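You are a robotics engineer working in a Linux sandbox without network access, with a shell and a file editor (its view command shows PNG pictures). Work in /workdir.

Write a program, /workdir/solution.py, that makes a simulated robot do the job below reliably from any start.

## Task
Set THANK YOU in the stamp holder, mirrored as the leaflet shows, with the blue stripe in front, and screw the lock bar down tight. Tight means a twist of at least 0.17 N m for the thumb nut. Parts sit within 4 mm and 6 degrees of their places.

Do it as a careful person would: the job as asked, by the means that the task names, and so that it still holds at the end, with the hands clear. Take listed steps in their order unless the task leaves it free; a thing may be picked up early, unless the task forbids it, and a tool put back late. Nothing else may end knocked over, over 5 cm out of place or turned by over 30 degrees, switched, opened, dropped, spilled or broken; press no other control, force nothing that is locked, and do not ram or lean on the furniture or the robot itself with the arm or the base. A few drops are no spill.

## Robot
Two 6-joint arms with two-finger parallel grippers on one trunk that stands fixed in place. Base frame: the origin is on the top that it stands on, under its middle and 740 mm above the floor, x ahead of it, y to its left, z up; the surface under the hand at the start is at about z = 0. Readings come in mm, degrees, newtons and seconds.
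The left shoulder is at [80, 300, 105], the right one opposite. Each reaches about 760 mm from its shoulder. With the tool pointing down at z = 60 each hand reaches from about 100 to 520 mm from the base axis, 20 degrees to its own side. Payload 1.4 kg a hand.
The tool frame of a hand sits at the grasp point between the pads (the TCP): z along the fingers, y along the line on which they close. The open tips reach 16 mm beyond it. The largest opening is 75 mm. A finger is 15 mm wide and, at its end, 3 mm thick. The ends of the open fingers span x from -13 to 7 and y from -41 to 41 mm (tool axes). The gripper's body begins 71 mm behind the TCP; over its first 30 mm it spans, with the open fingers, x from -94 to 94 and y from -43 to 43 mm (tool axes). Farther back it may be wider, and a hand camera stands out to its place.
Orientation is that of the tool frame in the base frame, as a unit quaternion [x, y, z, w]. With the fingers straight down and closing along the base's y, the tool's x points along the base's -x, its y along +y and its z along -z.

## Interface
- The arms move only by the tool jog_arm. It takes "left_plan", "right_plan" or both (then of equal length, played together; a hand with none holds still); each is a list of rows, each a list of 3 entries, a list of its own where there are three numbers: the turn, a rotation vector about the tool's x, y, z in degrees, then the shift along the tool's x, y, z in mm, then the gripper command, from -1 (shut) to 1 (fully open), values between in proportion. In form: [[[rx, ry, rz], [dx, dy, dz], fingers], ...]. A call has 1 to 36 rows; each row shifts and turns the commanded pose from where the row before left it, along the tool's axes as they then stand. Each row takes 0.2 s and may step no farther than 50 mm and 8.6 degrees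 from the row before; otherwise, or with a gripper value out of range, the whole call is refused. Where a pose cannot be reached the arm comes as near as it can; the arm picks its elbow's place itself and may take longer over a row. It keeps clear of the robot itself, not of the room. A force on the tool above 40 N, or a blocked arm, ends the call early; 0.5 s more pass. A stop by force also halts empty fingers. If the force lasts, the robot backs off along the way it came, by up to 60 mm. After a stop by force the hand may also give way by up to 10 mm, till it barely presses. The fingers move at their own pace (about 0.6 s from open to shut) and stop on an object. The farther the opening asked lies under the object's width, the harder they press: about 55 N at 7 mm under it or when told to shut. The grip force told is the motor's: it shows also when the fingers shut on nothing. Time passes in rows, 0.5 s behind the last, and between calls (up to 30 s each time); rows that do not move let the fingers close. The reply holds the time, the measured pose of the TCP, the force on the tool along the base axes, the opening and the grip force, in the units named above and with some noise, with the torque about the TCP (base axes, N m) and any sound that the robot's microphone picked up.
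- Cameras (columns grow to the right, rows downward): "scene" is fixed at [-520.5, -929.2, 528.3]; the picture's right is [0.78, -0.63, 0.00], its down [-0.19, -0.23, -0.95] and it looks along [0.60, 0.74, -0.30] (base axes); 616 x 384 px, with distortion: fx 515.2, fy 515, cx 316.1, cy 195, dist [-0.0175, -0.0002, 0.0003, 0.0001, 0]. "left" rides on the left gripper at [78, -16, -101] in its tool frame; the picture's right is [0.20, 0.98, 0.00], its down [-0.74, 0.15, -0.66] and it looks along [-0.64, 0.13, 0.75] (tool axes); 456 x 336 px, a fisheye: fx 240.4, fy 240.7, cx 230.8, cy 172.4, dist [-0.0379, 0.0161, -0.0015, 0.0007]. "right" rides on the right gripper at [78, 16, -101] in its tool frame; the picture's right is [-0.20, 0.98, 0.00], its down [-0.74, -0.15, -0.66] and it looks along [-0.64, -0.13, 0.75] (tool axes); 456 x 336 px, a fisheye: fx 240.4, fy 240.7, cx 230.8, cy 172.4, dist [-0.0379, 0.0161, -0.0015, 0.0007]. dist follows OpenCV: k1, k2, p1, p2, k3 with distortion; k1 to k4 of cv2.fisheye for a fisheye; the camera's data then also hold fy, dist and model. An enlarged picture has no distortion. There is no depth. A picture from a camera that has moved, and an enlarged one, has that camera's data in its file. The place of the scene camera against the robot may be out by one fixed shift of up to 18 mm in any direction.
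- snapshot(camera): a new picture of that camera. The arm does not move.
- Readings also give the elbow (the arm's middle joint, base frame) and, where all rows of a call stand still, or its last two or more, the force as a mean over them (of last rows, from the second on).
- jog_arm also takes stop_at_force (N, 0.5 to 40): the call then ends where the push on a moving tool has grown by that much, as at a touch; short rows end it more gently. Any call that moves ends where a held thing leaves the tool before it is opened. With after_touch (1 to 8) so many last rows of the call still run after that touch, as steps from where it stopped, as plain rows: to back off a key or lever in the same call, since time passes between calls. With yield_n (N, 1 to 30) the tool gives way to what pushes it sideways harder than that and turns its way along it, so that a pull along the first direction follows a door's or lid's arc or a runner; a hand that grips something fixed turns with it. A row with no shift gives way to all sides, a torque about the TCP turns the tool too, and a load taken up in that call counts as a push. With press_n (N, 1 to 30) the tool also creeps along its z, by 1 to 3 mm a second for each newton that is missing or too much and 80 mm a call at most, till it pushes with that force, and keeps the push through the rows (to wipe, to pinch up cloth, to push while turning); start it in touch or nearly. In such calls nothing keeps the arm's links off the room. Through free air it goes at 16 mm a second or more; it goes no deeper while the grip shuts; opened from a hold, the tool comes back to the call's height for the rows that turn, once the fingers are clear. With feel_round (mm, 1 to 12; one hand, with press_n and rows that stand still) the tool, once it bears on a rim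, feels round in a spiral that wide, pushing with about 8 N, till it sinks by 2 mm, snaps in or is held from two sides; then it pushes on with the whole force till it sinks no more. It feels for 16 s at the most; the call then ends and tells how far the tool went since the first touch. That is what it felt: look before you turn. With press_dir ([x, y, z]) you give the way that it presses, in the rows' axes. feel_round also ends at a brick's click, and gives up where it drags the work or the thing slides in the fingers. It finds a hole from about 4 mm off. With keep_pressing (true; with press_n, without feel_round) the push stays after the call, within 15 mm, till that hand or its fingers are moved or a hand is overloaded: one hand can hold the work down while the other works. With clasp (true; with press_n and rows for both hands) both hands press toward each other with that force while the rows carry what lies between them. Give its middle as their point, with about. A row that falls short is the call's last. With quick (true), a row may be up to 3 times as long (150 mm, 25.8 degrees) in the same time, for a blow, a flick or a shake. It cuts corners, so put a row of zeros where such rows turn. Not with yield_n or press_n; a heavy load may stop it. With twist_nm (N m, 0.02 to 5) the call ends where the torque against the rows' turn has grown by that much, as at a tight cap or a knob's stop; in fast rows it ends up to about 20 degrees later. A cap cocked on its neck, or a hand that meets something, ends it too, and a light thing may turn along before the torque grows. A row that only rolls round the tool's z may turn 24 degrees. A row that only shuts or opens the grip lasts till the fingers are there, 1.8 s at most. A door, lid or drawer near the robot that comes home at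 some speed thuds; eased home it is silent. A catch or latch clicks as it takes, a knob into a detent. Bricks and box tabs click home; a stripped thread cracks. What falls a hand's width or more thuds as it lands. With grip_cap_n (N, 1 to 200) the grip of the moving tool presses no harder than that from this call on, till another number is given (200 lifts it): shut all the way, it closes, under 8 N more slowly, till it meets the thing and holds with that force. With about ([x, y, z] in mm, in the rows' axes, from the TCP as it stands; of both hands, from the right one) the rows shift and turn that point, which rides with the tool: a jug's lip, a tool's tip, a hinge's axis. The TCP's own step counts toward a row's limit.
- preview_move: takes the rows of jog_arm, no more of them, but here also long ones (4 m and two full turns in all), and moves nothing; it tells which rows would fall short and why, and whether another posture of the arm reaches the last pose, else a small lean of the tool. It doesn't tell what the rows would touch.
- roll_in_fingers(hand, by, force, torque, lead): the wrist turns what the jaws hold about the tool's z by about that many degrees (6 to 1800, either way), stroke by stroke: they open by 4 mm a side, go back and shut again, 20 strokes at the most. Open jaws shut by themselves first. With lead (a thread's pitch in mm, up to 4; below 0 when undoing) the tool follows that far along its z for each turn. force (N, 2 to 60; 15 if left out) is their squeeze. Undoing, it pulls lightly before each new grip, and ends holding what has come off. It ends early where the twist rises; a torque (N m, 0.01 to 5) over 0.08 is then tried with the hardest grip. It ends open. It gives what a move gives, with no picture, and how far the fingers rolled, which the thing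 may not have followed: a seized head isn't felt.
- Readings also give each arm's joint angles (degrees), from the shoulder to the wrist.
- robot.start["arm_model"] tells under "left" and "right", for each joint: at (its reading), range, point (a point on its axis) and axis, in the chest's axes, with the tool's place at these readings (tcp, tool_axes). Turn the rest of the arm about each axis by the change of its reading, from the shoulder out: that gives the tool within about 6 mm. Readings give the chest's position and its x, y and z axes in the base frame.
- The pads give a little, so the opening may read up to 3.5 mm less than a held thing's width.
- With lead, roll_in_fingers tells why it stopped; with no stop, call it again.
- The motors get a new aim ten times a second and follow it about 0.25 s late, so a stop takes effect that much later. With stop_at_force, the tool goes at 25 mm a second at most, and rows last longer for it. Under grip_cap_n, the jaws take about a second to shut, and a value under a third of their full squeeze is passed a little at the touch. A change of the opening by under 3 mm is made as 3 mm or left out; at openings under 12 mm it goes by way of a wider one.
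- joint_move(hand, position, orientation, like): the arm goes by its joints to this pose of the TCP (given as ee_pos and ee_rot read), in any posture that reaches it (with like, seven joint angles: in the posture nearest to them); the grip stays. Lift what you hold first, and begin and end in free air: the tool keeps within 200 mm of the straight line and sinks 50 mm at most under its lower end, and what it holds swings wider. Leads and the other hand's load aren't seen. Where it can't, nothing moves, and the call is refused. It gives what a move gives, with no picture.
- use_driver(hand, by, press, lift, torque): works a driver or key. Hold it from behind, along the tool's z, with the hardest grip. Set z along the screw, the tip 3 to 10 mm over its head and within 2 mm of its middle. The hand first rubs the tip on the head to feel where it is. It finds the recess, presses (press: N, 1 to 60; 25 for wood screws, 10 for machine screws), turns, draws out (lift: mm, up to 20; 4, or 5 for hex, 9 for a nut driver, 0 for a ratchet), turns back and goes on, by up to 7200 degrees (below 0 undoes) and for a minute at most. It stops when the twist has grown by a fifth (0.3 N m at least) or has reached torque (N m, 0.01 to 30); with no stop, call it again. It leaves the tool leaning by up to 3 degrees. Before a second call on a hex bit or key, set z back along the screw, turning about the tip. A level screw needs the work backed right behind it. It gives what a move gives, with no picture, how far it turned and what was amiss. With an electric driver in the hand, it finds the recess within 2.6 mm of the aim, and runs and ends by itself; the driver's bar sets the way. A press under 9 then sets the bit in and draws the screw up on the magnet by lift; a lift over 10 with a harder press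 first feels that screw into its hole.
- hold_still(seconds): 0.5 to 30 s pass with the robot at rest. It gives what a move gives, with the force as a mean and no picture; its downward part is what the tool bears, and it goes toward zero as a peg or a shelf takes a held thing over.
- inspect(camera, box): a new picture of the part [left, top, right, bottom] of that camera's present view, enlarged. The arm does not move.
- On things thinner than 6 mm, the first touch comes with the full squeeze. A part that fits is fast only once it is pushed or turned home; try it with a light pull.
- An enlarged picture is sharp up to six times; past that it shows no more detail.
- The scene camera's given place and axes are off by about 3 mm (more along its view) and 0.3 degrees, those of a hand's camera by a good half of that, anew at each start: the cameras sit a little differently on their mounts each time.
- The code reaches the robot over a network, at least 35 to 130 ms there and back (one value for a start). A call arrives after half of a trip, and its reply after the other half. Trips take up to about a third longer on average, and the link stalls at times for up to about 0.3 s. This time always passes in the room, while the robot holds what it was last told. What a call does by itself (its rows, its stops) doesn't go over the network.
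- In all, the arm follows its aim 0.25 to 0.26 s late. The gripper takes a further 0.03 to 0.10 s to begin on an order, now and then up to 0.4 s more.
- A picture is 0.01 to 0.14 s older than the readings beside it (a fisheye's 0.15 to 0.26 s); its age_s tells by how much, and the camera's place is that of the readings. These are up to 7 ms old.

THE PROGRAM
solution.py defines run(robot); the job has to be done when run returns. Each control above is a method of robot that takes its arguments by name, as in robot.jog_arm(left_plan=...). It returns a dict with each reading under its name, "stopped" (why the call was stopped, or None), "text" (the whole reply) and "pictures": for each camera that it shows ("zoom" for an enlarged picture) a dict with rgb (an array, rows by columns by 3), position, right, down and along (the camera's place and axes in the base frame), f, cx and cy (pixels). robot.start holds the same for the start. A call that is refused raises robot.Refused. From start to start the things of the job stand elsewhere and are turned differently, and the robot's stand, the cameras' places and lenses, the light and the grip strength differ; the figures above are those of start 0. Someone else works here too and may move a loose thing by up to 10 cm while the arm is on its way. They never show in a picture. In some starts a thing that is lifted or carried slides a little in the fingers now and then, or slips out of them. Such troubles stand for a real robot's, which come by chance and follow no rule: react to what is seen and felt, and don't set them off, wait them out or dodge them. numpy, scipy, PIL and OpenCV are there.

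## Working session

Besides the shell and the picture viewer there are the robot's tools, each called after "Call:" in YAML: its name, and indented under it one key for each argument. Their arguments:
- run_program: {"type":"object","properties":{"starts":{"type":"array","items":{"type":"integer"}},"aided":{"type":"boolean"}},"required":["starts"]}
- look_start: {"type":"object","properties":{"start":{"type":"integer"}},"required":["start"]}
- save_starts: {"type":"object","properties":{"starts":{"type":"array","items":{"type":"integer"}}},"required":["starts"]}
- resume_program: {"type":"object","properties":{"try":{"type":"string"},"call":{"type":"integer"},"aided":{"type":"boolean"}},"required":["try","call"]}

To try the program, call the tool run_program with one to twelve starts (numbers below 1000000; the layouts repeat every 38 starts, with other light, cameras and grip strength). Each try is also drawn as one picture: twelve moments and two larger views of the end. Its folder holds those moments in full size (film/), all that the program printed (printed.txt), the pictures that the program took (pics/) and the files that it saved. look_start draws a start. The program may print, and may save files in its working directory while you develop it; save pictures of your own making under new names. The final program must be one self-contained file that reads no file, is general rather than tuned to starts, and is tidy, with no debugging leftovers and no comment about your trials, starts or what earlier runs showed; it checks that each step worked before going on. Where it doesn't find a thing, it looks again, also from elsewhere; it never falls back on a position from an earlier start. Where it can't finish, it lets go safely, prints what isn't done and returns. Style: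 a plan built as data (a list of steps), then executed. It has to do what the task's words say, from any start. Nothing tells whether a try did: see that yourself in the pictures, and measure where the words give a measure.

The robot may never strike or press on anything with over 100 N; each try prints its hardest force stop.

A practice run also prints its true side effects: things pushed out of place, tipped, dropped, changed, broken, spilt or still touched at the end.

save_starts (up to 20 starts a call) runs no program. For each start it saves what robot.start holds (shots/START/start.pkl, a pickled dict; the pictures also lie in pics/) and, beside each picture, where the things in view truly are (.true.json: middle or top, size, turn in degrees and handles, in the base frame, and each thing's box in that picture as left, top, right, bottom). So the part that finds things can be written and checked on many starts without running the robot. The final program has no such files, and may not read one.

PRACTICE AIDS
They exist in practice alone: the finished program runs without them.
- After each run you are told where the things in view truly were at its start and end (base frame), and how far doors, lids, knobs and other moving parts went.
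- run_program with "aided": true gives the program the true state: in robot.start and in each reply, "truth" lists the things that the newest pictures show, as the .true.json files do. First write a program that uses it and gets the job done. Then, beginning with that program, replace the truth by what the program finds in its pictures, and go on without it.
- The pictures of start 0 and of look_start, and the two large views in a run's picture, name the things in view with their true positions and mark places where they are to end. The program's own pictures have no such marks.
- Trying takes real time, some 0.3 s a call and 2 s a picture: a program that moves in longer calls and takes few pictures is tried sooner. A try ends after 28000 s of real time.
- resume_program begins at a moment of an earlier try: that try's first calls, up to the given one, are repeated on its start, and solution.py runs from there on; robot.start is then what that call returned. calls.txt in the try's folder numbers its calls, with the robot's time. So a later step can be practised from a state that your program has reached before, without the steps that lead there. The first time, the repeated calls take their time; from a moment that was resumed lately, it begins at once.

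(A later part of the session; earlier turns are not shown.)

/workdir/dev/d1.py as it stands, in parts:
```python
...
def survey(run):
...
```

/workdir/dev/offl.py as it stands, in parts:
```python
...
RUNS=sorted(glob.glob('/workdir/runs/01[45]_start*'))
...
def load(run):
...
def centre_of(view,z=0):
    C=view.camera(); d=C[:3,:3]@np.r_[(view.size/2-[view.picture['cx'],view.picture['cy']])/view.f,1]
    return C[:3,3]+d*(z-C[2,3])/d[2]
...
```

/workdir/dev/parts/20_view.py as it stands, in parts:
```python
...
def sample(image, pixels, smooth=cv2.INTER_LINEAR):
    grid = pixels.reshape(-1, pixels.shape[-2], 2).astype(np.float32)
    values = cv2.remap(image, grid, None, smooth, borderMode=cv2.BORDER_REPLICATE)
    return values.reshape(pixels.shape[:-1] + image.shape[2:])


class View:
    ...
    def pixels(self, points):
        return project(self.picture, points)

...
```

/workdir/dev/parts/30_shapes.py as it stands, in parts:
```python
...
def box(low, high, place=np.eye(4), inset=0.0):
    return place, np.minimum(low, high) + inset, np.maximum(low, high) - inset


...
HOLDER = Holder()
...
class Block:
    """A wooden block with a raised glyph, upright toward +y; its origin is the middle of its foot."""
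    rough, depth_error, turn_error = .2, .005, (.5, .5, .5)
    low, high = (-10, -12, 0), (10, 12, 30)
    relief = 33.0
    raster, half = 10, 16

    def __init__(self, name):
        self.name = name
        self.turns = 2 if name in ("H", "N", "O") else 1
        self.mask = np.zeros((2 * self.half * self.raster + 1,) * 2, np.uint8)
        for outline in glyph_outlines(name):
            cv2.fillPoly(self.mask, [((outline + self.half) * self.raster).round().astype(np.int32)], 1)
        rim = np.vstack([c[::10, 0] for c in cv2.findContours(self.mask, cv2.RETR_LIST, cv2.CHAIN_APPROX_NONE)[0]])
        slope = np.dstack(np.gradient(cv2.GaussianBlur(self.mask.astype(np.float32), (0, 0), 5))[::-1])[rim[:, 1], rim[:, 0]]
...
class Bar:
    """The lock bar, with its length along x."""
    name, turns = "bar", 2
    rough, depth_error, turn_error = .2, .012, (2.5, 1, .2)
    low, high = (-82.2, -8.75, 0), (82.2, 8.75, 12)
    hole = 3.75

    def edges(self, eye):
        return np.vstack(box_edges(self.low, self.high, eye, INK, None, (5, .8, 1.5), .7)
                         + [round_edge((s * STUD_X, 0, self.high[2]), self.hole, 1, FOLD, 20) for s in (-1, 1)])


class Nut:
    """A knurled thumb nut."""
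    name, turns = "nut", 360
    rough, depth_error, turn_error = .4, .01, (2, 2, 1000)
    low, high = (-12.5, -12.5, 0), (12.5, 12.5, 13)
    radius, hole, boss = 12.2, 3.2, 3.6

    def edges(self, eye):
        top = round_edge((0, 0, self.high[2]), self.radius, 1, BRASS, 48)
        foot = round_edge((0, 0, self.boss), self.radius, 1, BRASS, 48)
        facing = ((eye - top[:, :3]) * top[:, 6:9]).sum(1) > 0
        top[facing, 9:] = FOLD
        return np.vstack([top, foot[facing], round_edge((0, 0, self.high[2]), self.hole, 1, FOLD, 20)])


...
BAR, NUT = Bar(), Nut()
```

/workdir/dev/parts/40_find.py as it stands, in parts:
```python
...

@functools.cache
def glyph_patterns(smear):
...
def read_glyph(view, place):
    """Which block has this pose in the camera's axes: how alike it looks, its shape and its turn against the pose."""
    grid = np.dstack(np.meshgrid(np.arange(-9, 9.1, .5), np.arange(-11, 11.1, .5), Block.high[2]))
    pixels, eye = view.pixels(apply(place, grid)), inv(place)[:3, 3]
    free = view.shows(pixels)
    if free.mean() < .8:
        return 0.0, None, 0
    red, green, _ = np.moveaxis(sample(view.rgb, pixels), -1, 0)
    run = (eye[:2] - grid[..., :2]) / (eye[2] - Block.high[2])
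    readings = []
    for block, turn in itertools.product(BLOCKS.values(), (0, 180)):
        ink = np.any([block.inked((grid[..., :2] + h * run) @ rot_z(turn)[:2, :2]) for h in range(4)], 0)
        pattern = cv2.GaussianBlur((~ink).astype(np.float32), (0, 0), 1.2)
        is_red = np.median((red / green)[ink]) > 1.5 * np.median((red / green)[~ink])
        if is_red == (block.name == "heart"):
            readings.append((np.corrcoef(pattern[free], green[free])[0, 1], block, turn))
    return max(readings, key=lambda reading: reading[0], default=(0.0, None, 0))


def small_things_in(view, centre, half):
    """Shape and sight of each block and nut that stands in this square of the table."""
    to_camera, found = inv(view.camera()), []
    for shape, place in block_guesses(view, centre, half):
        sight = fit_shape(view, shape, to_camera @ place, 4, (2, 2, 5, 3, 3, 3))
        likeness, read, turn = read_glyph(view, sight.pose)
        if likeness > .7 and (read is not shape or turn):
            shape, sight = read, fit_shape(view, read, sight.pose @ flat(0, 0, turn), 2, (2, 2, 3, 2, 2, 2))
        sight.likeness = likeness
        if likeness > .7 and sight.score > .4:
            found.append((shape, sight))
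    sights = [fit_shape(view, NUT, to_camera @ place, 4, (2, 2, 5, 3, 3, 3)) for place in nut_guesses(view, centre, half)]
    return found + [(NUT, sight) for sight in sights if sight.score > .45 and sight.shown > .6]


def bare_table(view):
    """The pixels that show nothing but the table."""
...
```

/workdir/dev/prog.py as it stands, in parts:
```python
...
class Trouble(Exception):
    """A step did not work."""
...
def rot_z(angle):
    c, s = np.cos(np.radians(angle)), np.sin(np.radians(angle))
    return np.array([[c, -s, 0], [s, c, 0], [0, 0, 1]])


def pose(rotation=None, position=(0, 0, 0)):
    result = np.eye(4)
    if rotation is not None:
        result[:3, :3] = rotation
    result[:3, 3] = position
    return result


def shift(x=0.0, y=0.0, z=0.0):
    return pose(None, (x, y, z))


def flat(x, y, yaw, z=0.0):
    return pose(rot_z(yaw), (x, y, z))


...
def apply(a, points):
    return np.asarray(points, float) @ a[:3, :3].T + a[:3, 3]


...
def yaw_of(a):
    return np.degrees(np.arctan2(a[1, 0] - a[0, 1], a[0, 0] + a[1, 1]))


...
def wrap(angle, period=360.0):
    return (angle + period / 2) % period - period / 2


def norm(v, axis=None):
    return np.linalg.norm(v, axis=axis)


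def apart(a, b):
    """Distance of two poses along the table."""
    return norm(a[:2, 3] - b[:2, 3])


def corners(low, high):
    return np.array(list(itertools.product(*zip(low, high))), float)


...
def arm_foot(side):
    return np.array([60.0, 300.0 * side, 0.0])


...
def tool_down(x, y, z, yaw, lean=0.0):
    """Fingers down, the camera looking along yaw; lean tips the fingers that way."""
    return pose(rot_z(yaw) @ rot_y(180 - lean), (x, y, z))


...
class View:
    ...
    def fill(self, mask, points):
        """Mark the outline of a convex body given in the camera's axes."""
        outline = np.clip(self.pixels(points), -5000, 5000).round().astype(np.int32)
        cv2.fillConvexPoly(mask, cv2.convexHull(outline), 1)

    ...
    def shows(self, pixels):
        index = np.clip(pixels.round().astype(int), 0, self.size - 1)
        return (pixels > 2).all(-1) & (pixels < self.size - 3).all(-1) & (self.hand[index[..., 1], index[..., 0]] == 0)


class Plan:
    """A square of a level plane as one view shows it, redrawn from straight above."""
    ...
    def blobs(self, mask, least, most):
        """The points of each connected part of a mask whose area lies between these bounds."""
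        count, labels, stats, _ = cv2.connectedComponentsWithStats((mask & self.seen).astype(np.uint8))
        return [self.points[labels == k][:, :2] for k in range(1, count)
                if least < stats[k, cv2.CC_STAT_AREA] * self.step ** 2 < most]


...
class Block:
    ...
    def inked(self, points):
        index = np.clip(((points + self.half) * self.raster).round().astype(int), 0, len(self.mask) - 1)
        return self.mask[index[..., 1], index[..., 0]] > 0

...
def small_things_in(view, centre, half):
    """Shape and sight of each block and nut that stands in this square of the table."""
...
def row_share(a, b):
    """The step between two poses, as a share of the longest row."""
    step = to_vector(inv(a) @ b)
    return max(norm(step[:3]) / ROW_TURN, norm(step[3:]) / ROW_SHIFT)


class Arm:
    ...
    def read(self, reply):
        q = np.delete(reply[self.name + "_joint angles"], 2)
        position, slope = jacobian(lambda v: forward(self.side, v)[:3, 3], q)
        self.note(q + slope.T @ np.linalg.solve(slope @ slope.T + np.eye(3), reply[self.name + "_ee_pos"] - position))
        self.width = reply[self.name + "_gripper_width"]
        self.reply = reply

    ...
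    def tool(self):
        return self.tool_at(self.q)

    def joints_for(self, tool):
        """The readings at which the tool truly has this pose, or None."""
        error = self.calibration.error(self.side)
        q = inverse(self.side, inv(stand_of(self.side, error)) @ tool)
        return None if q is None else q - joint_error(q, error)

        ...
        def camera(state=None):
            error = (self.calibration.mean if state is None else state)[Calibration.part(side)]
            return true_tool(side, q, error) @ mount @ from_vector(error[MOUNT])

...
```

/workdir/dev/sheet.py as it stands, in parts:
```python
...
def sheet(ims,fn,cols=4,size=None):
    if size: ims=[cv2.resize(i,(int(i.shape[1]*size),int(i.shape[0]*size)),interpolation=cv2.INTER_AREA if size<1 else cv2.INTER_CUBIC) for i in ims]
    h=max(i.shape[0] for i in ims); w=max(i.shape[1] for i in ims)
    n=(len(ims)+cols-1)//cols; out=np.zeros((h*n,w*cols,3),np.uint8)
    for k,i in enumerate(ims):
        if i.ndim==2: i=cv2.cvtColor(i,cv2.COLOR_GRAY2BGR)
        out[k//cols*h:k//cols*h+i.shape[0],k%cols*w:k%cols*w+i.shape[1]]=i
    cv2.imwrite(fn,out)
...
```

View /tmp/a.png

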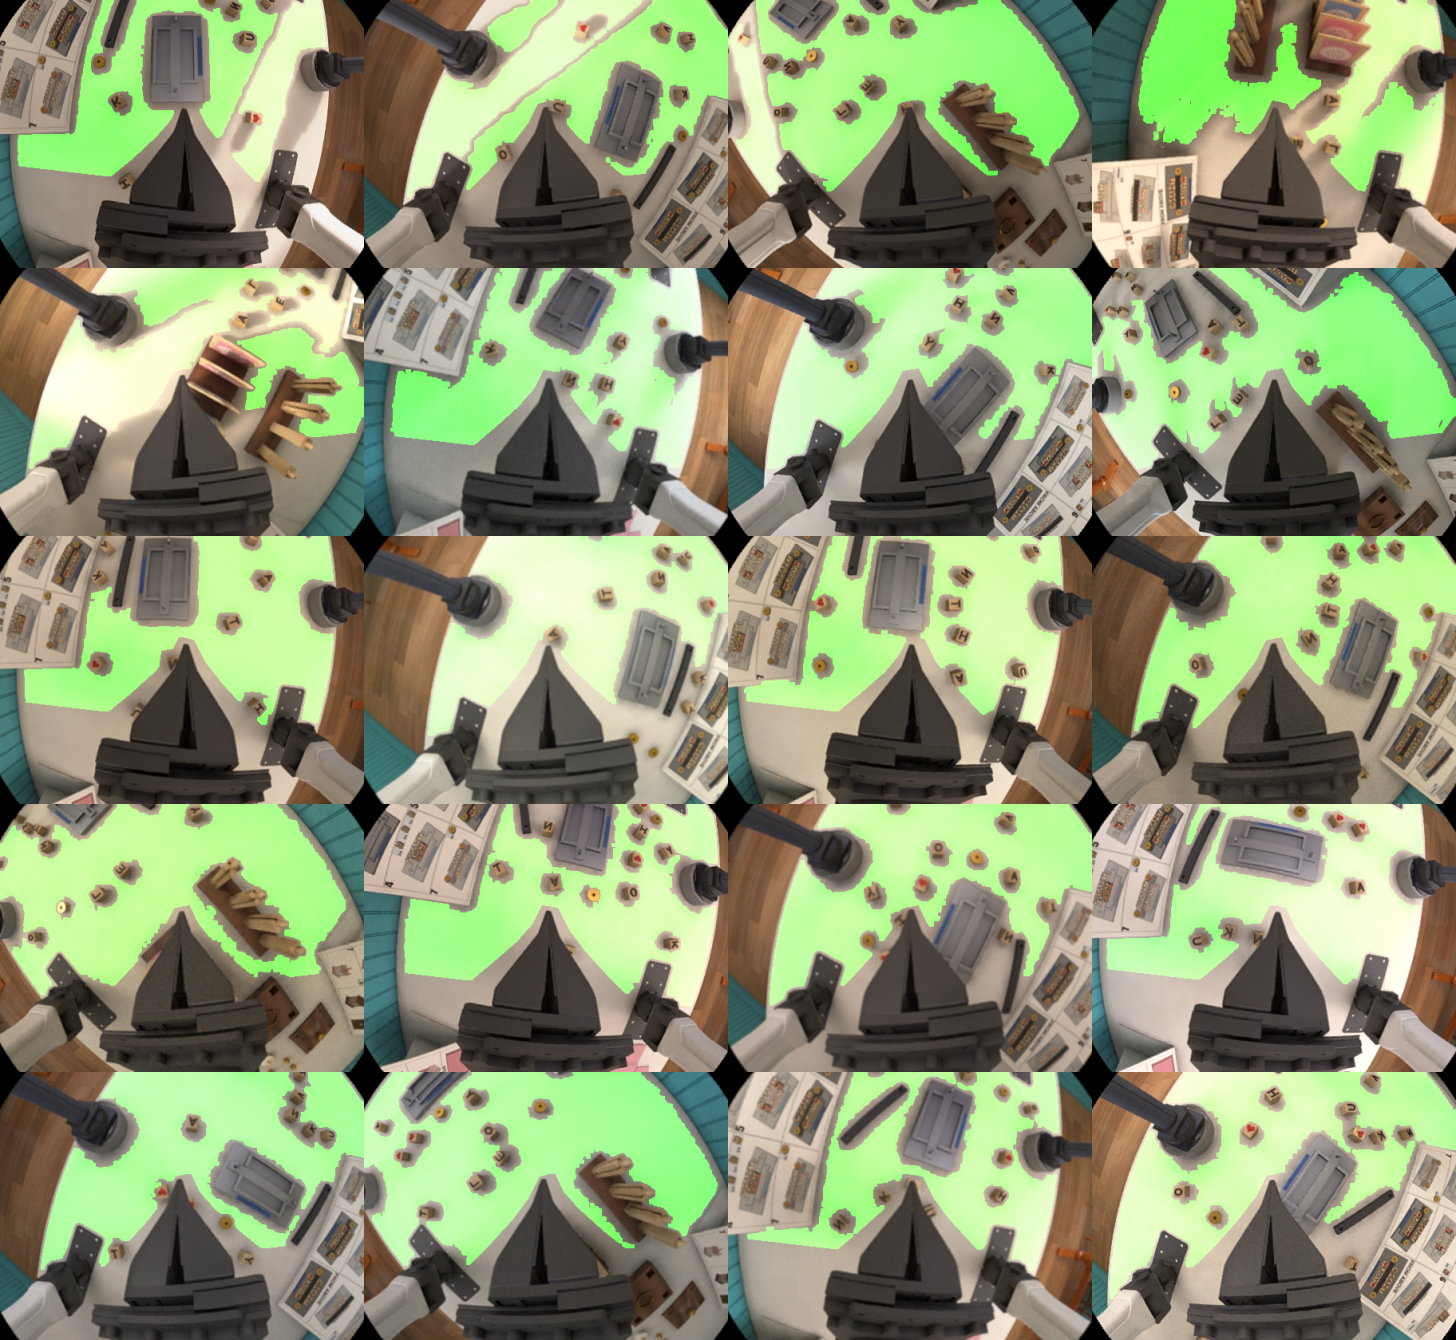

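```bash
cd /workdir/dev && sed -i 's/^PALM = .*/PALM = corners((-94, -47, -100), (16, 47, -68))/' parts/20_view.py && cat > d7.py <<'E'
from d1 import *
ims=[]
for run,idx in(('/workdir/runs/015_start0',(37,66)),('/workdir/runs/015_start31',(66,))):
  cal,V,T=survey(run)
  for i in idx:
    view=V[i][1]
    for sh,si in small_things_in(view,centre_of(view),200):
        if sh.name not in 'AVHN': continue
        grid = np.dstack(np.meshgrid(np.arange(-9, 9.1, .5), np.arange(-11, 11.1, .5), 30)); eye=inv(si.pose)[:3,3]
        g=sample(view.rgb,view.pixels(apply(si.pose,grid)))[...,1]; run_=(eye[:2]-grid[...,:2])/(eye[2]-30); row=[g/g.max()]
        for nme,turn in ((('A',0),('V',180)) if sh.name=='A' else (('V',0),('A',180)) if sh.name=='V' else (('H',0),('N',0))):
            ink=np.any([BLOCKS[nme].inked((grid[...,:2]+h*run_)@rot_z(turn)[:2,:2]) for h in range(4)],0); p=cv2.GaussianBlur((~ink).astype(np.float32),(0,0),1.2); row.append(p); print(nme,'%.2f'%np.corrcoef(p.ravel(),g.ravel())[0,1],end=' ')
        print('|',sh.name,'%.2f'%si.likeness)
        ims.append(cv2.cvtColor(cv2.resize(np.uint8(np.hstack(row)*255),None,fx=3,fy=3),cv2.COLOR_GRAY2BGR))
sheet(ims,'/tmp/a.png',3,1)
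E
python d7.py
```

```text
A 0.92 V 0.89 | A 0.92
H 0.79 N 0.85 | N 0.85
A 0.95 V 0.94 | A 0.95
H 0.88 N 0.76 | H 0.88
H 0.85 N 0.80 | H 0.85
H 0.91 N 0.81 | H 0.91
A 0.94 V 0.94 | A 0.94
```

View /tmp/a.png

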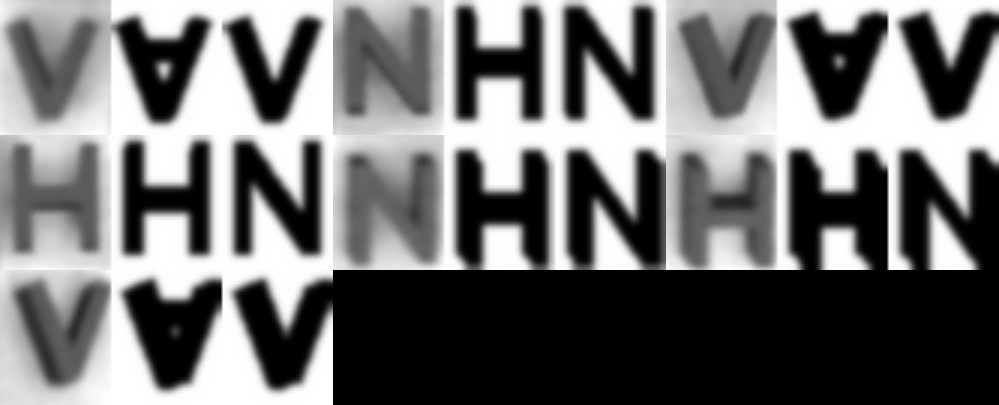

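```bash
cd /workdir/dev && cat > d8.py <<'E'
from d1 import *
import os
if not os.path.exists('/tmp/faces.pkl'):
  F=[]
  for run in RUNS:
    if '28' in run: continue
    cal,V,T=survey(run)
    for a,view,n,tag in V:
      if n=='snapshot': continue
      C=view.camera()
      for sh,si in small_things_in(view,centre_of(view),200):
        g=C@si.pose; k=min(range(len(T)),key=lambda k:apart(T[k][1],g))
        if sh is NUT or apart(T[k][1],g)>20: continue
        P=si.pose@flat(0,0,180*(abs(wrap(yaw_of(g)-yaw_of(T[k][1])))>90))
        grid = np.dstack(np.meshgrid(np.arange(-9, 9.1, .5), np.arange(-11, 11.1, .5), 30)); eye=inv(P)[:3,3]
        px=view.pixels(apply(P,grid)); run_=(eye[:2]-grid[...,:2])/(eye[2]-30)
        inks={(nme,t):np.any([b.inked((grid[...,:2]+h*run_)@rot_z(t)[:2,:2]) for h in range(4)],0) for nme,b in BLOCKS.items() for t in (0,180)[:3-b.turns]}
        F.append((T[k][0].name,sample(view.rgb,px),view.shows(px),inks))
  pickle.dump(F,open('/tmp/faces.pkl','wb'))
F=pickle.load(open('/tmp/faces.pkl','rb'))
for lab,f in dict(g=lambda c:c[...,1],y=lambda c:np.log(c[...,1]/c[...,2]),y2=lambda c:np.log(c[...,1]/c[...,2])+.2*np.log(c[...,1]),w=lambda c:np.log(c[...,0]/c[...,2]),w2=lambda c:np.log(c[...,0]/c[...,2])+.3*np.log(c[...,1]),gb=lambda c:c[...,1]-c[...,2]).items():
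  for sg in(1.2,2):
    M=[];L=[]
    for name,c,free,inks in F:
        if name=='heart': continue
        x=f(c); S={k:np.corrcoef(cv2.GaussianBlur((~i).astype(np.float32),(0,0),sg)[free],x[free])[0,1] for k,i in inks.items() if k[0]!='heart'}
        t=S.pop((name,0)); M.append(t-max(S.values())); L.append(t)
    print(lab,sg,np.percentile(M,[0,1,5,25,50]),np.percentile(L,[0,5,50]),(np.array(M)<0).sum(),len(M))
E
python d8.py
```

```text
g 1.2 [-0.06 -0.02  0.    0.08  0.12] [0.76 0.83 0.92] 16 343
g 2 [-0.06 -0.02  0.01  0.07  0.11] [0.79 0.85 0.93] 16 343
y 1.2 [-0.05 -0.01  0.02  0.08  0.13] [0.47 0.66 0.83] 10 343
y 2 [-0.03 -0.    0.02  0.08  0.14] [0.52 0.71 0.87] 4 343
y2 1.2 [0.   0.02 0.03 0.09 0.15] [0.73 0.86 0.93] 0 343
y2 2 [-0.    0.02  0.03  0.09  0.15] [0.78 0.9  0.95] 1 343
w 1.2 [-0.12 -0.04 -0.01  0.06  0.12] [0.3  0.54 0.78] 19 343
w 2 [-0.09 -0.03  0.01  0.07  0.12] [0.36 0.59 0.82] 13 343
w2 1.2 [0.   0.02 0.03 0.09 0.14] [0.72 0.86 0.92] 0 343
w2 2 [0.   0.02 0.03 0.09 0.14] [0.77 0.89 0.95] 0 343
gb 1.2 [-0.01  0.    0.02  0.08  0.13] [0.75 0.88 0.94] 3 343
gb 2 [-0.    0.01  0.03  0.08  0.12] [0.8  0.92 0.96] 2 343
```

```bash
cd /workdir && df -h . | tail -1 && free -g | head -2 && du -sh runs && ls runs/026_start9/pics | head -4 && python - <<'E'
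s=open('dev/parts/40_find.py').read()
s=s.replace("""    red, green, _ = np.moveaxis(sample(view.rgb, pixels), -1, 0)
""","""    red, green, blue = np.moveaxis(sample(view.rgb, pixels), -1, 0)
    woody = np.log(green / blue) + .25 * np.log(green)
""").replace("(0, 0), 1.2)\n        is_red","(0, 0), 1.6)\n        is_red").replace("np.corrcoef(pattern[free], green[free])","np.corrcoef(pattern[free], woody[free])")
s=s.replace("        sight.likeness = likeness\n","")
s+='''

def spots_in(view, reach):
    """Middles of the small patches of wood or brass colour, the nearest to the camera first."""
    below = view.camera()[:2, 3]
    plan = Plan(view, below, reach, 15, 2.0)
    warm = cv2.morphologyEx(cv2.blur(plan.warmth, (3, 3)), cv2.MORPH_TOPHAT, np.ones((25, 25), np.uint8)) > .2
    spots = [points.mean(0) for points in plan.blobs(warm, 200, 5000)]
    return sorted((spot for spot in spots if norm(spot - below) < reach), key=lambda spot: norm(spot - below))


def standing(view, shape, sight, z=0.0):
    """Where a sighted shape stands if its foot is level and at this height."""
    camera = view.camera()
    eye, top = camera[:3, 3], apply(camera @ sight.pose, (0, 0, shape.high[2]))
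    x, y, _ = eye + (top - eye) * (z + shape.high[2] - eye[2]) / (top[2] - eye[2])
    return flat(x, y, yaw_of(camera @ sight.pose), z)
'''
open('dev/parts/40_find.py','w').write(s)
E
cat > dev/parts/70_table.py <<'E'
# ------------------------------------------------------ what is on the table

def bounds(shape, place, margin=0.0):
    return apply(place, corners(np.array(shape.low) - margin, np.array(shape.high) + margin))


class Chart:
    """How high things stand, carved out of the space through which bare table was seen."""
    origin, step, levels = np.array([-150, -900]), 10, np.arange(0, 300, 20)

    def __init__(self, views, low_things):
        x, y, z = np.meshgrid(np.arange(-150, 800, self.step), np.arange(-900, 900, self.step), self.levels, indexing="ij")
        points = np.stack([x, y, z], -1).astype(np.float32)
        free = np.zeros(x.shape, bool)
        for view in views:
            to_camera = inv(view.camera())
            bare = bare_table(view).astype(np.uint8)
            low = bare.copy()
            for shape, place in low_things:
                view.fill(low, bounds(shape, to_camera @ place, 12))
            local = apply(to_camera, points)
            pixels = view.pixels(local)
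            seen = view.shows(pixels) & (local[..., 2] > 40)
            column, row = pixels[seen].round().astype(int).T
            free[seen] |= (bare[row, column] > 0) | (low[row, column] > 0) & (z[seen] > 50)
        self.heights = np.cumprod(~free, 2).sum(2) * 20.0
        self.widened = {margin: ndimage.grey_dilation(self.heights, footprint=cv2.getStructuringElement(
            cv2.MORPH_ELLIPSE, (2 * margin // self.step + 1,) * 2)) for margin in (0, 10, 30)}

    def height(self, points, margin):
        index = np.clip(((points[..., :2] - self.origin) / self.step).round().astype(int), 0, np.array(self.heights.shape) - 1)
        return self.widened[margin][index[..., 0], index[..., 1]]
E
cat > dev/d9.py <<'E'
from d1 import *
ims=[]
for run in RUNS:
    cal,V,T=survey(run); t0=time.process_time(); S=[v for a,v,n,tag in V if n=='snapshot']
    ch=Chart(S,T+[(HOLDER,cal.holder)]); t1=time.process_time()
    im=cv2.applyColorMap(np.uint8(np.minimum(ch.heights,255)),cv2.COLORMAP_TURBO); im=cv2.resize(im,None,fx=4,fy=4,interpolation=0)
    n=0;miss=0
    for v in S:
        sp=spots_in(v,340); n+=len(sp); C=v.camera()
        for p in sp: cv2.circle(im,(int((p[1]+905)*.4),int((p[0]+155)*.4)),1,(255,255,255),-1)
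        for sh,p in T:
            if sh is not BAR and apart(p,C)<320 and v.shows(v.pixels(bounds(sh,inv(C)@p))).all() and min([norm(s-p[:2,3]) for s in sp]+[99])>35: miss+=1
    print('%.1f'%(t1-t0),n,miss,end='; ')
    ims.append(im[::-1,::-1].copy())
sheet(ims,'/tmp/a.png',2,1)
E
cd dev; python d9.py
```

```text
/dev/vda        252G  3.9G   78G   5% /
               total        used        free      shared  buff/cache   available
Mem:               3           0           3           0           0           3
1.9G	runs
000_left.json
000_left.png
000_right.json
000_right.png
0.6 83 1; 0.6 130 0; 0.5 89 0; 0.6 87 0; 0.6 88 1; 0.6 101 0; 0.6 90 0; 0.6 99 0; 
```

View /tmp/a.png

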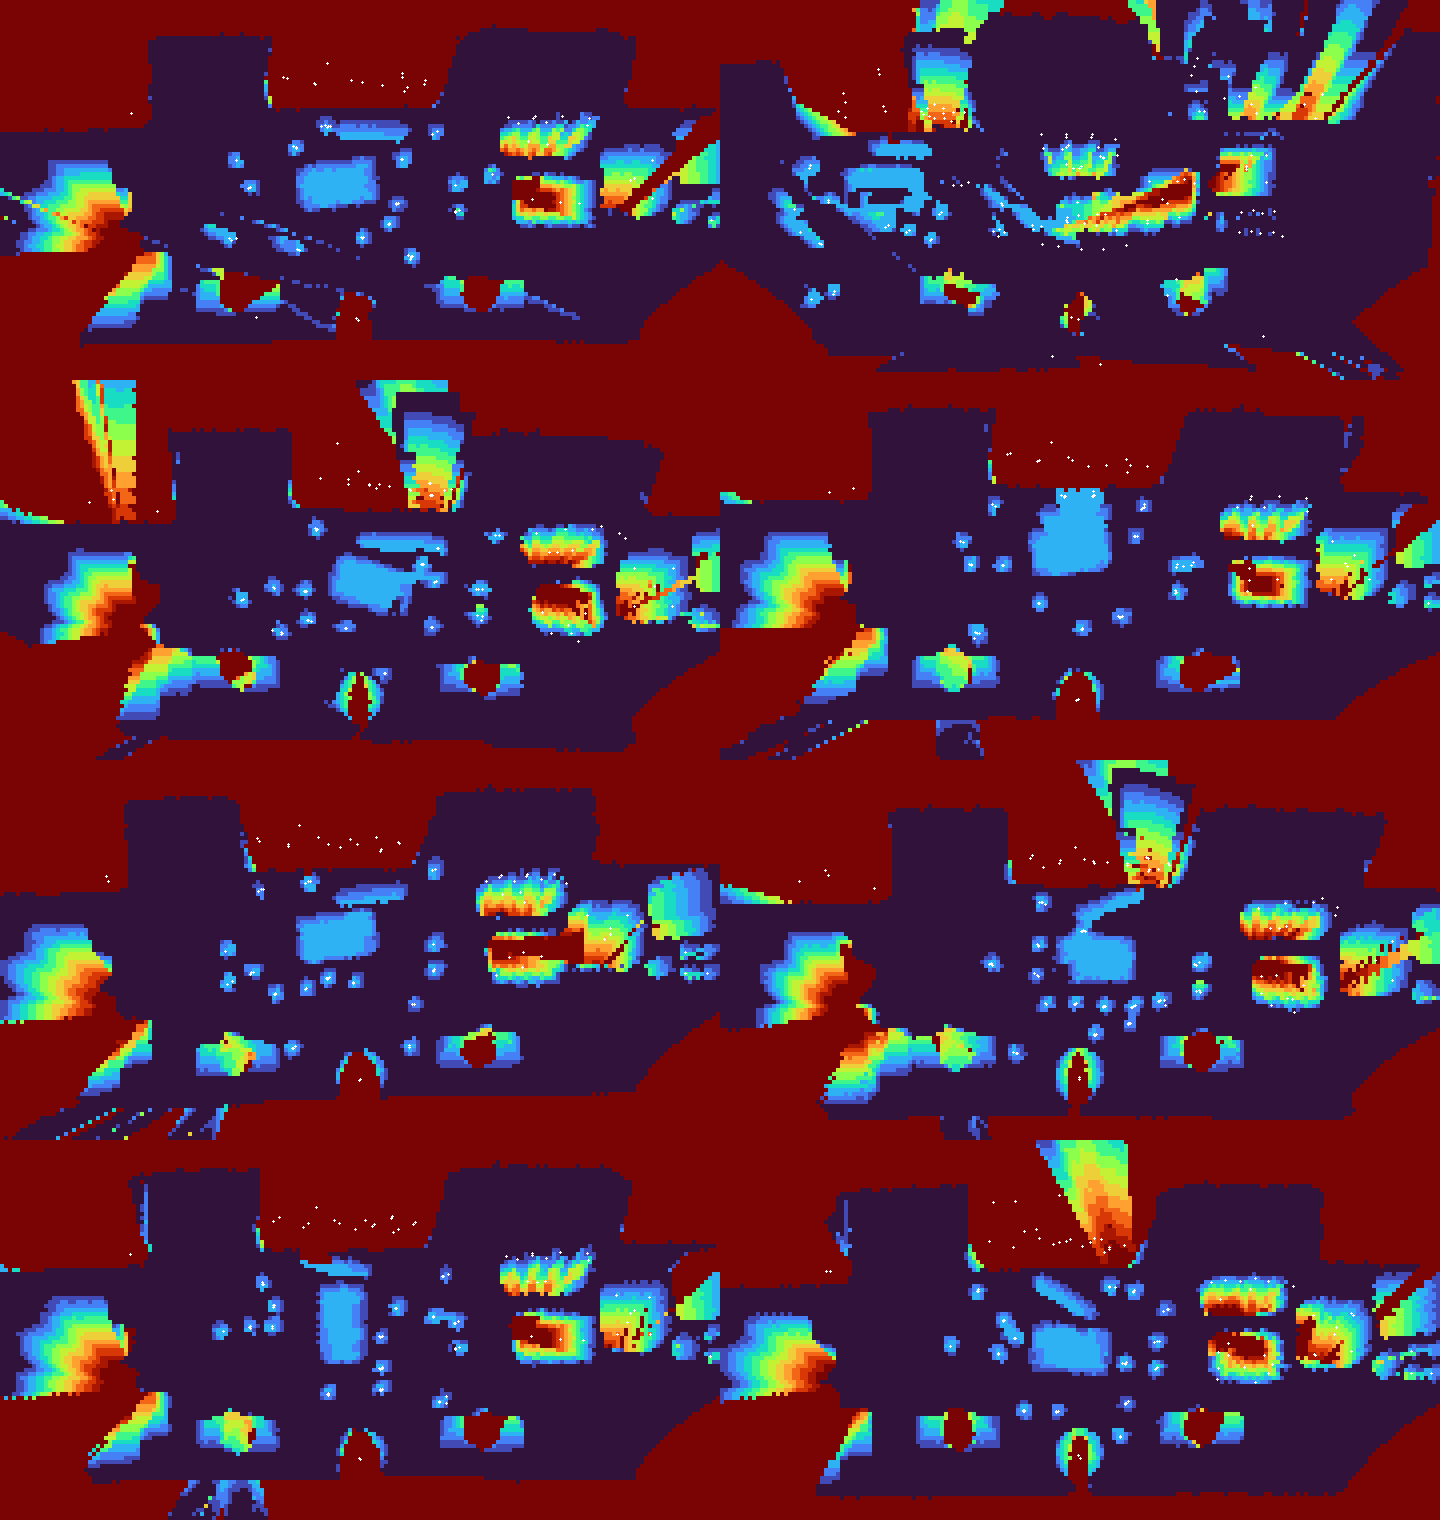

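```bash
cd /workdir && python - <<'E'
s=open('dev/parts/40_find.py').read()
s=s.replace("@functools.cache","@functools.lru_cache(12)")
s=s.replace('''def standing(view, shape, sight, z=0.0):
    """Where a sighted shape stands if its foot is level and at this height."""
    camera = view.camera()
''','''def standing(camera, shape, sight, z=0.0):
    """Where a sighted shape stands if its foot is level and at this height."""
''')
open('dev/parts/40_find.py','w').write(s)
s=open('dev/parts/70_table.py').read()
s+='''
    def crowding(self, points):
        """How much of a body reaches into, or close to, what stands higher than the parts of the stamp."""
        z = np.maximum(points[:, 2], CLEAR)
        return sum(weight * (self.height(points, margin) > z).sum() for margin, weight in ((0, 1), (10, .6), (30, .15)))


@dataclass(eq=False)
class Thing:
    shape: object
    place: np.ndarray       # of a fitted thing: in the holder's axes
    weight: float = 0.0     # how much it has been seen


class Table:
    """What is known of the things: those that lie loose, and those fitted in the holder."""

    def __init__(self, calibration):
        self.calibration, self.loose, self.fitted, self.chart = calibration, [], [], None

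    def note(self, shape, place, weight):
        """Take in that a thing was seen lying there."""
        if self.on_holder(place):
            return None
        same = [thing for thing in self.loose if thing.shape is shape and apart(thing.place, place) < 22]
        self.loose = [thing for thing in self.loose if thing not in same]
        self.loose.append(Thing(shape, place, weight + sum(thing.weight for thing in same)))
        return self.loose[-1]

    def forget(self, place, but=None):
        self.loose = [thing for thing in self.loose if thing is but or apart(thing.place, place) > 14]

    def on_holder(self, place):
        x, y, _ = apply(inv(self.calibration.holder), place[:3, 3])
        return HOLDER.low[0] < x < HOLDER.high[0] and HOLDER.low[1] < y < HOLDER.high[1]

    def likeliest(self, shape):
        return max((thing for thing in self.loose if thing.shape is shape), key=lambda thing: thing.weight, default=None)

    def fitted_boxes(self, but=None):
        return [box(thing.shape.low, thing.shape.high, self.calibration.holder @ thing.place, .3)
                for thing in self.fitted if thing is not but]

    def holder_boxes(self):
        return [(self.calibration.holder @ place, low, high) for place, low, high in HOLDER.parts]

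    def loose_boxes(self, but=None):
        """All but the thing at this place."""
        return [box(thing.shape.low, thing.shape.high, thing.place) for thing in self.loose
                if but is None or apart(thing.place, but) > 14]

    def obstacles(self, but=None):
        holder = self.calibration.holder
        return self.loose_boxes(but) + [box(HOLDER.low, HOLDER.high, holder), box((-57, -40, 0), (57, 40, 45), holder),
                                        box((-85, -13, 0), (85, 13, 45), holder)]


def clearance(points, boxes):
    """Least distance of any point from the boxes and the table; below zero if one is inside."""
    least, middle = points[:, 2].min() + 3, points.mean(0)
    for place, low, high in boxes:
        if norm(place[:2, 3] - middle[:2]) < 200:
            local = apply(inv(place), points)
            beyond = np.maximum(low - local, local - high)
            least = min(least, (norm(np.maximum(beyond, 0), 1) + np.minimum(beyond.max(1), 0)).min())
    return least
'''
s=s.replace("def bounds(","CLEAR = 62.0    # above all the parts of the stamp\n\n\ndef bounds(")
open('dev/parts/70_table.py','w').write(s)
E
cat > dev/parts/75_plan.py <<'E'
# ---------------------------------------------------------- choosing moves

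LEANS = (10, 0, 20, 30, -10, -20)
PAD = shift(1.7, 0, -10)        # from the middle of the pads to the TCP
APPROACH = 25.0                 # the fingers come straight down from this far above a grip
BODY = np.array(list(itertools.product(np.linspace(-94, 94, 9), (-47, -16, 16, 47), (-71, -150))))


def hand_points(opening):
    """Points on the fingers and the body of a hand, in the tool's axes."""
    heights = [16, 9, 2, -10, -30, -50]
    sections = [np.interp(heights, [row[0] for row in FINGER[::-1]], [row[k] for row in FINGER[::-1]]) for k in (1, 2, 3)]
    return np.vstack([BODY, [[x, side * (opening / 2 + y), z] for z, back, front, thick in zip(heights, *sections)
                             for x in np.linspace(back, front, 4) for y in (0, thick) for side in (-1, 1)]])


def body_points(shape):
    counts = np.ceil((np.array(shape.high) - shape.low) / 12).astype(int) + 1
    return np.array(list(itertools.product(*map(np.linspace, shape.low, shape.high, counts))))


def copies(shape, place):
    """The places that look the same as this one."""
    count = min(shape.turns, 12)
    return [place @ flat(0, 0, 360 * k / count) for k in range(count)]


@dataclass(eq=False)
class Grasp:
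    arm: Arm
    pose: np.ndarray        # of the tool, in the thing's axes
    width: float
    effort: float


@dataclass
class Move:
    """Take a thing from source and bring it to target; last tells whether that is its place in the holder."""
    effort: float
    grasp: Grasp
    source: np.ndarray
    target: np.ndarray
    last: bool = False


class Planner:
    """Chooses the arm and the grip for a thing, and a place to set it down where one grip will not do."""
    DETOUR = 6.0

    def __init__(self, table, arms):
        self.table, self.arms, self.failed = table, arms, []

    def grasps(self, shape, turns, offset=0.0):
        return [Grasp(arm, tool_down(offset, 0, shape.grip_height, turn, lean) @ PAD,
                      2 * shape.high[1 if turn % 180 == 0 else 0], .025 * abs(lean - shape.lean) + .3 * (turn % 180 > 0))
                for arm in self.arms for turn in turns for lean in LEANS]

    def effort(self, arm, tool, rise, opening, boxes):
        """How awkward it is to have the tool at this pose, and rise mm above it."""
        joints = [arm.joints_for(shift(z=z) @ tool) for z in (rise, 0)]
        room = min(map(joint_room, joints))
        if room < 3:
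            return np.inf
        points = apply(tool, hand_points(opening))
        failures = sum(other is arm and row_share(tool, bad) < 2 for other, bad in self.failed)
        return (.1 * max(10 - room, 0) + .08 * max(55 - joints[1][2], 0) + 8 * failures
                + .3 * max(5 - clearance(points, boxes), 0) ** 2 + self.table.chart.crowding(points))

    def options(self, grasps, places, rise, boxes):
        """For each grasp that can be had: the effort at the easiest of these places, and that place."""
        best = {grasp: min(((self.effort(grasp.arm, place @ grasp.pose, rise, grasp.width + 9, boxes), place)
                            for place in places), key=lambda option: option[0]) for grasp in grasps}
        return {grasp: option for grasp, option in best.items() if option[0] < np.inf}

    @staticmethod
    def join(sources, targets, last=False):
        moves = [Move(grasp.effort + sources[grasp][0] + targets[grasp][0], grasp, sources[grasp][1], targets[grasp][1], last)
                 for grasp in sources if grasp in targets]
        return min(moves, key=lambda move: move.effort, default=None)

    @staticmethod
    def easiest(options, count=3):
        """The few easiest grasps of each arm."""
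        ranked = sorted(options, key=lambda grasp: options[grasp][0] + grasp.effort)
        return [grasp for side in SIDES.values() for grasp in [g for g in ranked if g.arm.side == side][:count]]

    def is_free(self, shape, place, boxes):
        points = apply(place, body_points(shape))
        return self.table.chart.height(points, 10).max() < 30 and clearance(points + (0, 0, 10), boxes) > 10

    def free_spots(self, shape, near, boxes):
        """Bare places to set a thing down, each at every turn, beginning with those near a point."""
        grid = np.array(list(itertools.product(np.arange(160, 480, 25), np.arange(-650, 651, 25))), float)
        ease = np.min([abs(norm(grid - arm_foot(side)[:2], 1) - 340) for side in SIDES.values()], 0)
        taken = []
        for point in grid[np.argsort(norm(grid - near, 1) + 1.5 * ease)]:
            if self.table.chart.height(point, 10) < 30 and all(norm(point - other) > 55 for other in taken):
                places = [flat(*point, yaw) for yaw in range(0, 360 // min(shape.turns, 2), 30)]
                places = [place for place in places if self.is_free(shape, place, boxes)]
                if places:
                    taken.append(point)
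                    yield places

    def next_move(self, thing, goals, rise, offset):
        """The move that takes a thing to one of the goals, or the first of two."""
        shape, boxes = thing.shape, self.table.obstacles(thing.place)
        fitting = self.grasps(shape, (0, 180) if shape.turns == 1 or offset else (0,), offset)
        moving = self.grasps(shape, range(0, 360 // min(shape.turns, 4), 90) if shape is not BAR else (0,))
        targets = self.options(fitting, goals, rise, self.table.loose_boxes(thing.place))
        if not targets:
            raise Trouble("the holder is out of reach")
        best = self.join(self.options(targets, copies(shape, thing.place), APPROACH, boxes), targets, True)
        if best and best.effort < self.DETOUR:
            return best
        sources = self.options(moving, copies(shape, thing.place), APPROACH, boxes)
        least = best.effort if best else np.inf
        for places in itertools.islice(self.free_spots(shape, goals[0][:2, 3], boxes), 8):
            for place in places:
                first = self.join(sources, self.options(self.easiest(sources), copies(shape, place), APPROACH, boxes))
                second = first and self.join(self.options(self.easiest(targets), copies(shape, place), APPROACH, boxes), targets)
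                if second and first.effort + second.effort + self.DETOUR / 2 < least:
                    best, least = first, first.effort + second.effort + self.DETOUR / 2
            if least < self.DETOUR:
                break
        if best is None:
            raise Trouble("it is out of reach")
        return best

    def spot_for(self, load):
        """A place on the table for what a hand holds."""
        arm, boxes, best = load.arm, self.table.obstacles(), (np.inf, None)
        for places in itertools.islice(self.free_spots(load.shape, arm.tool[:2, 3], boxes), 8):
            for place in itertools.chain(*(copies(load.shape, place) for place in places)):
                effort = self.effort(arm, place @ inv(load.held), APPROACH, arm.width + 10, boxes)
                best = min(best, (effort, place), key=lambda option: option[0])
            if best[0] < 1:
                break
        if best[1] is None:
            raise Trouble("no room to set it down")
        return best[1]
E
python - <<'E'
s=open('/workdir/dev/parts/30_shapes.py').read()
s=s.replace('''    relief = 33.0
''','''    relief = 33.0
    grip_height, lean = 23, 10
''').replace('''    hole = 3.75
''','''    hole = 3.75
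    grip_height, lean = 12, 5
''').replace('''    radius, hole, boss = 12.2, 3.2, 3.6
''','''    radius, hole, boss = 12.2, 3.2, 3.6
    grip_height, lean = 11.5, 0
''')
open('/workdir/dev/parts/30_shapes.py','w').write(s)
E
```

```text
(no output)
```

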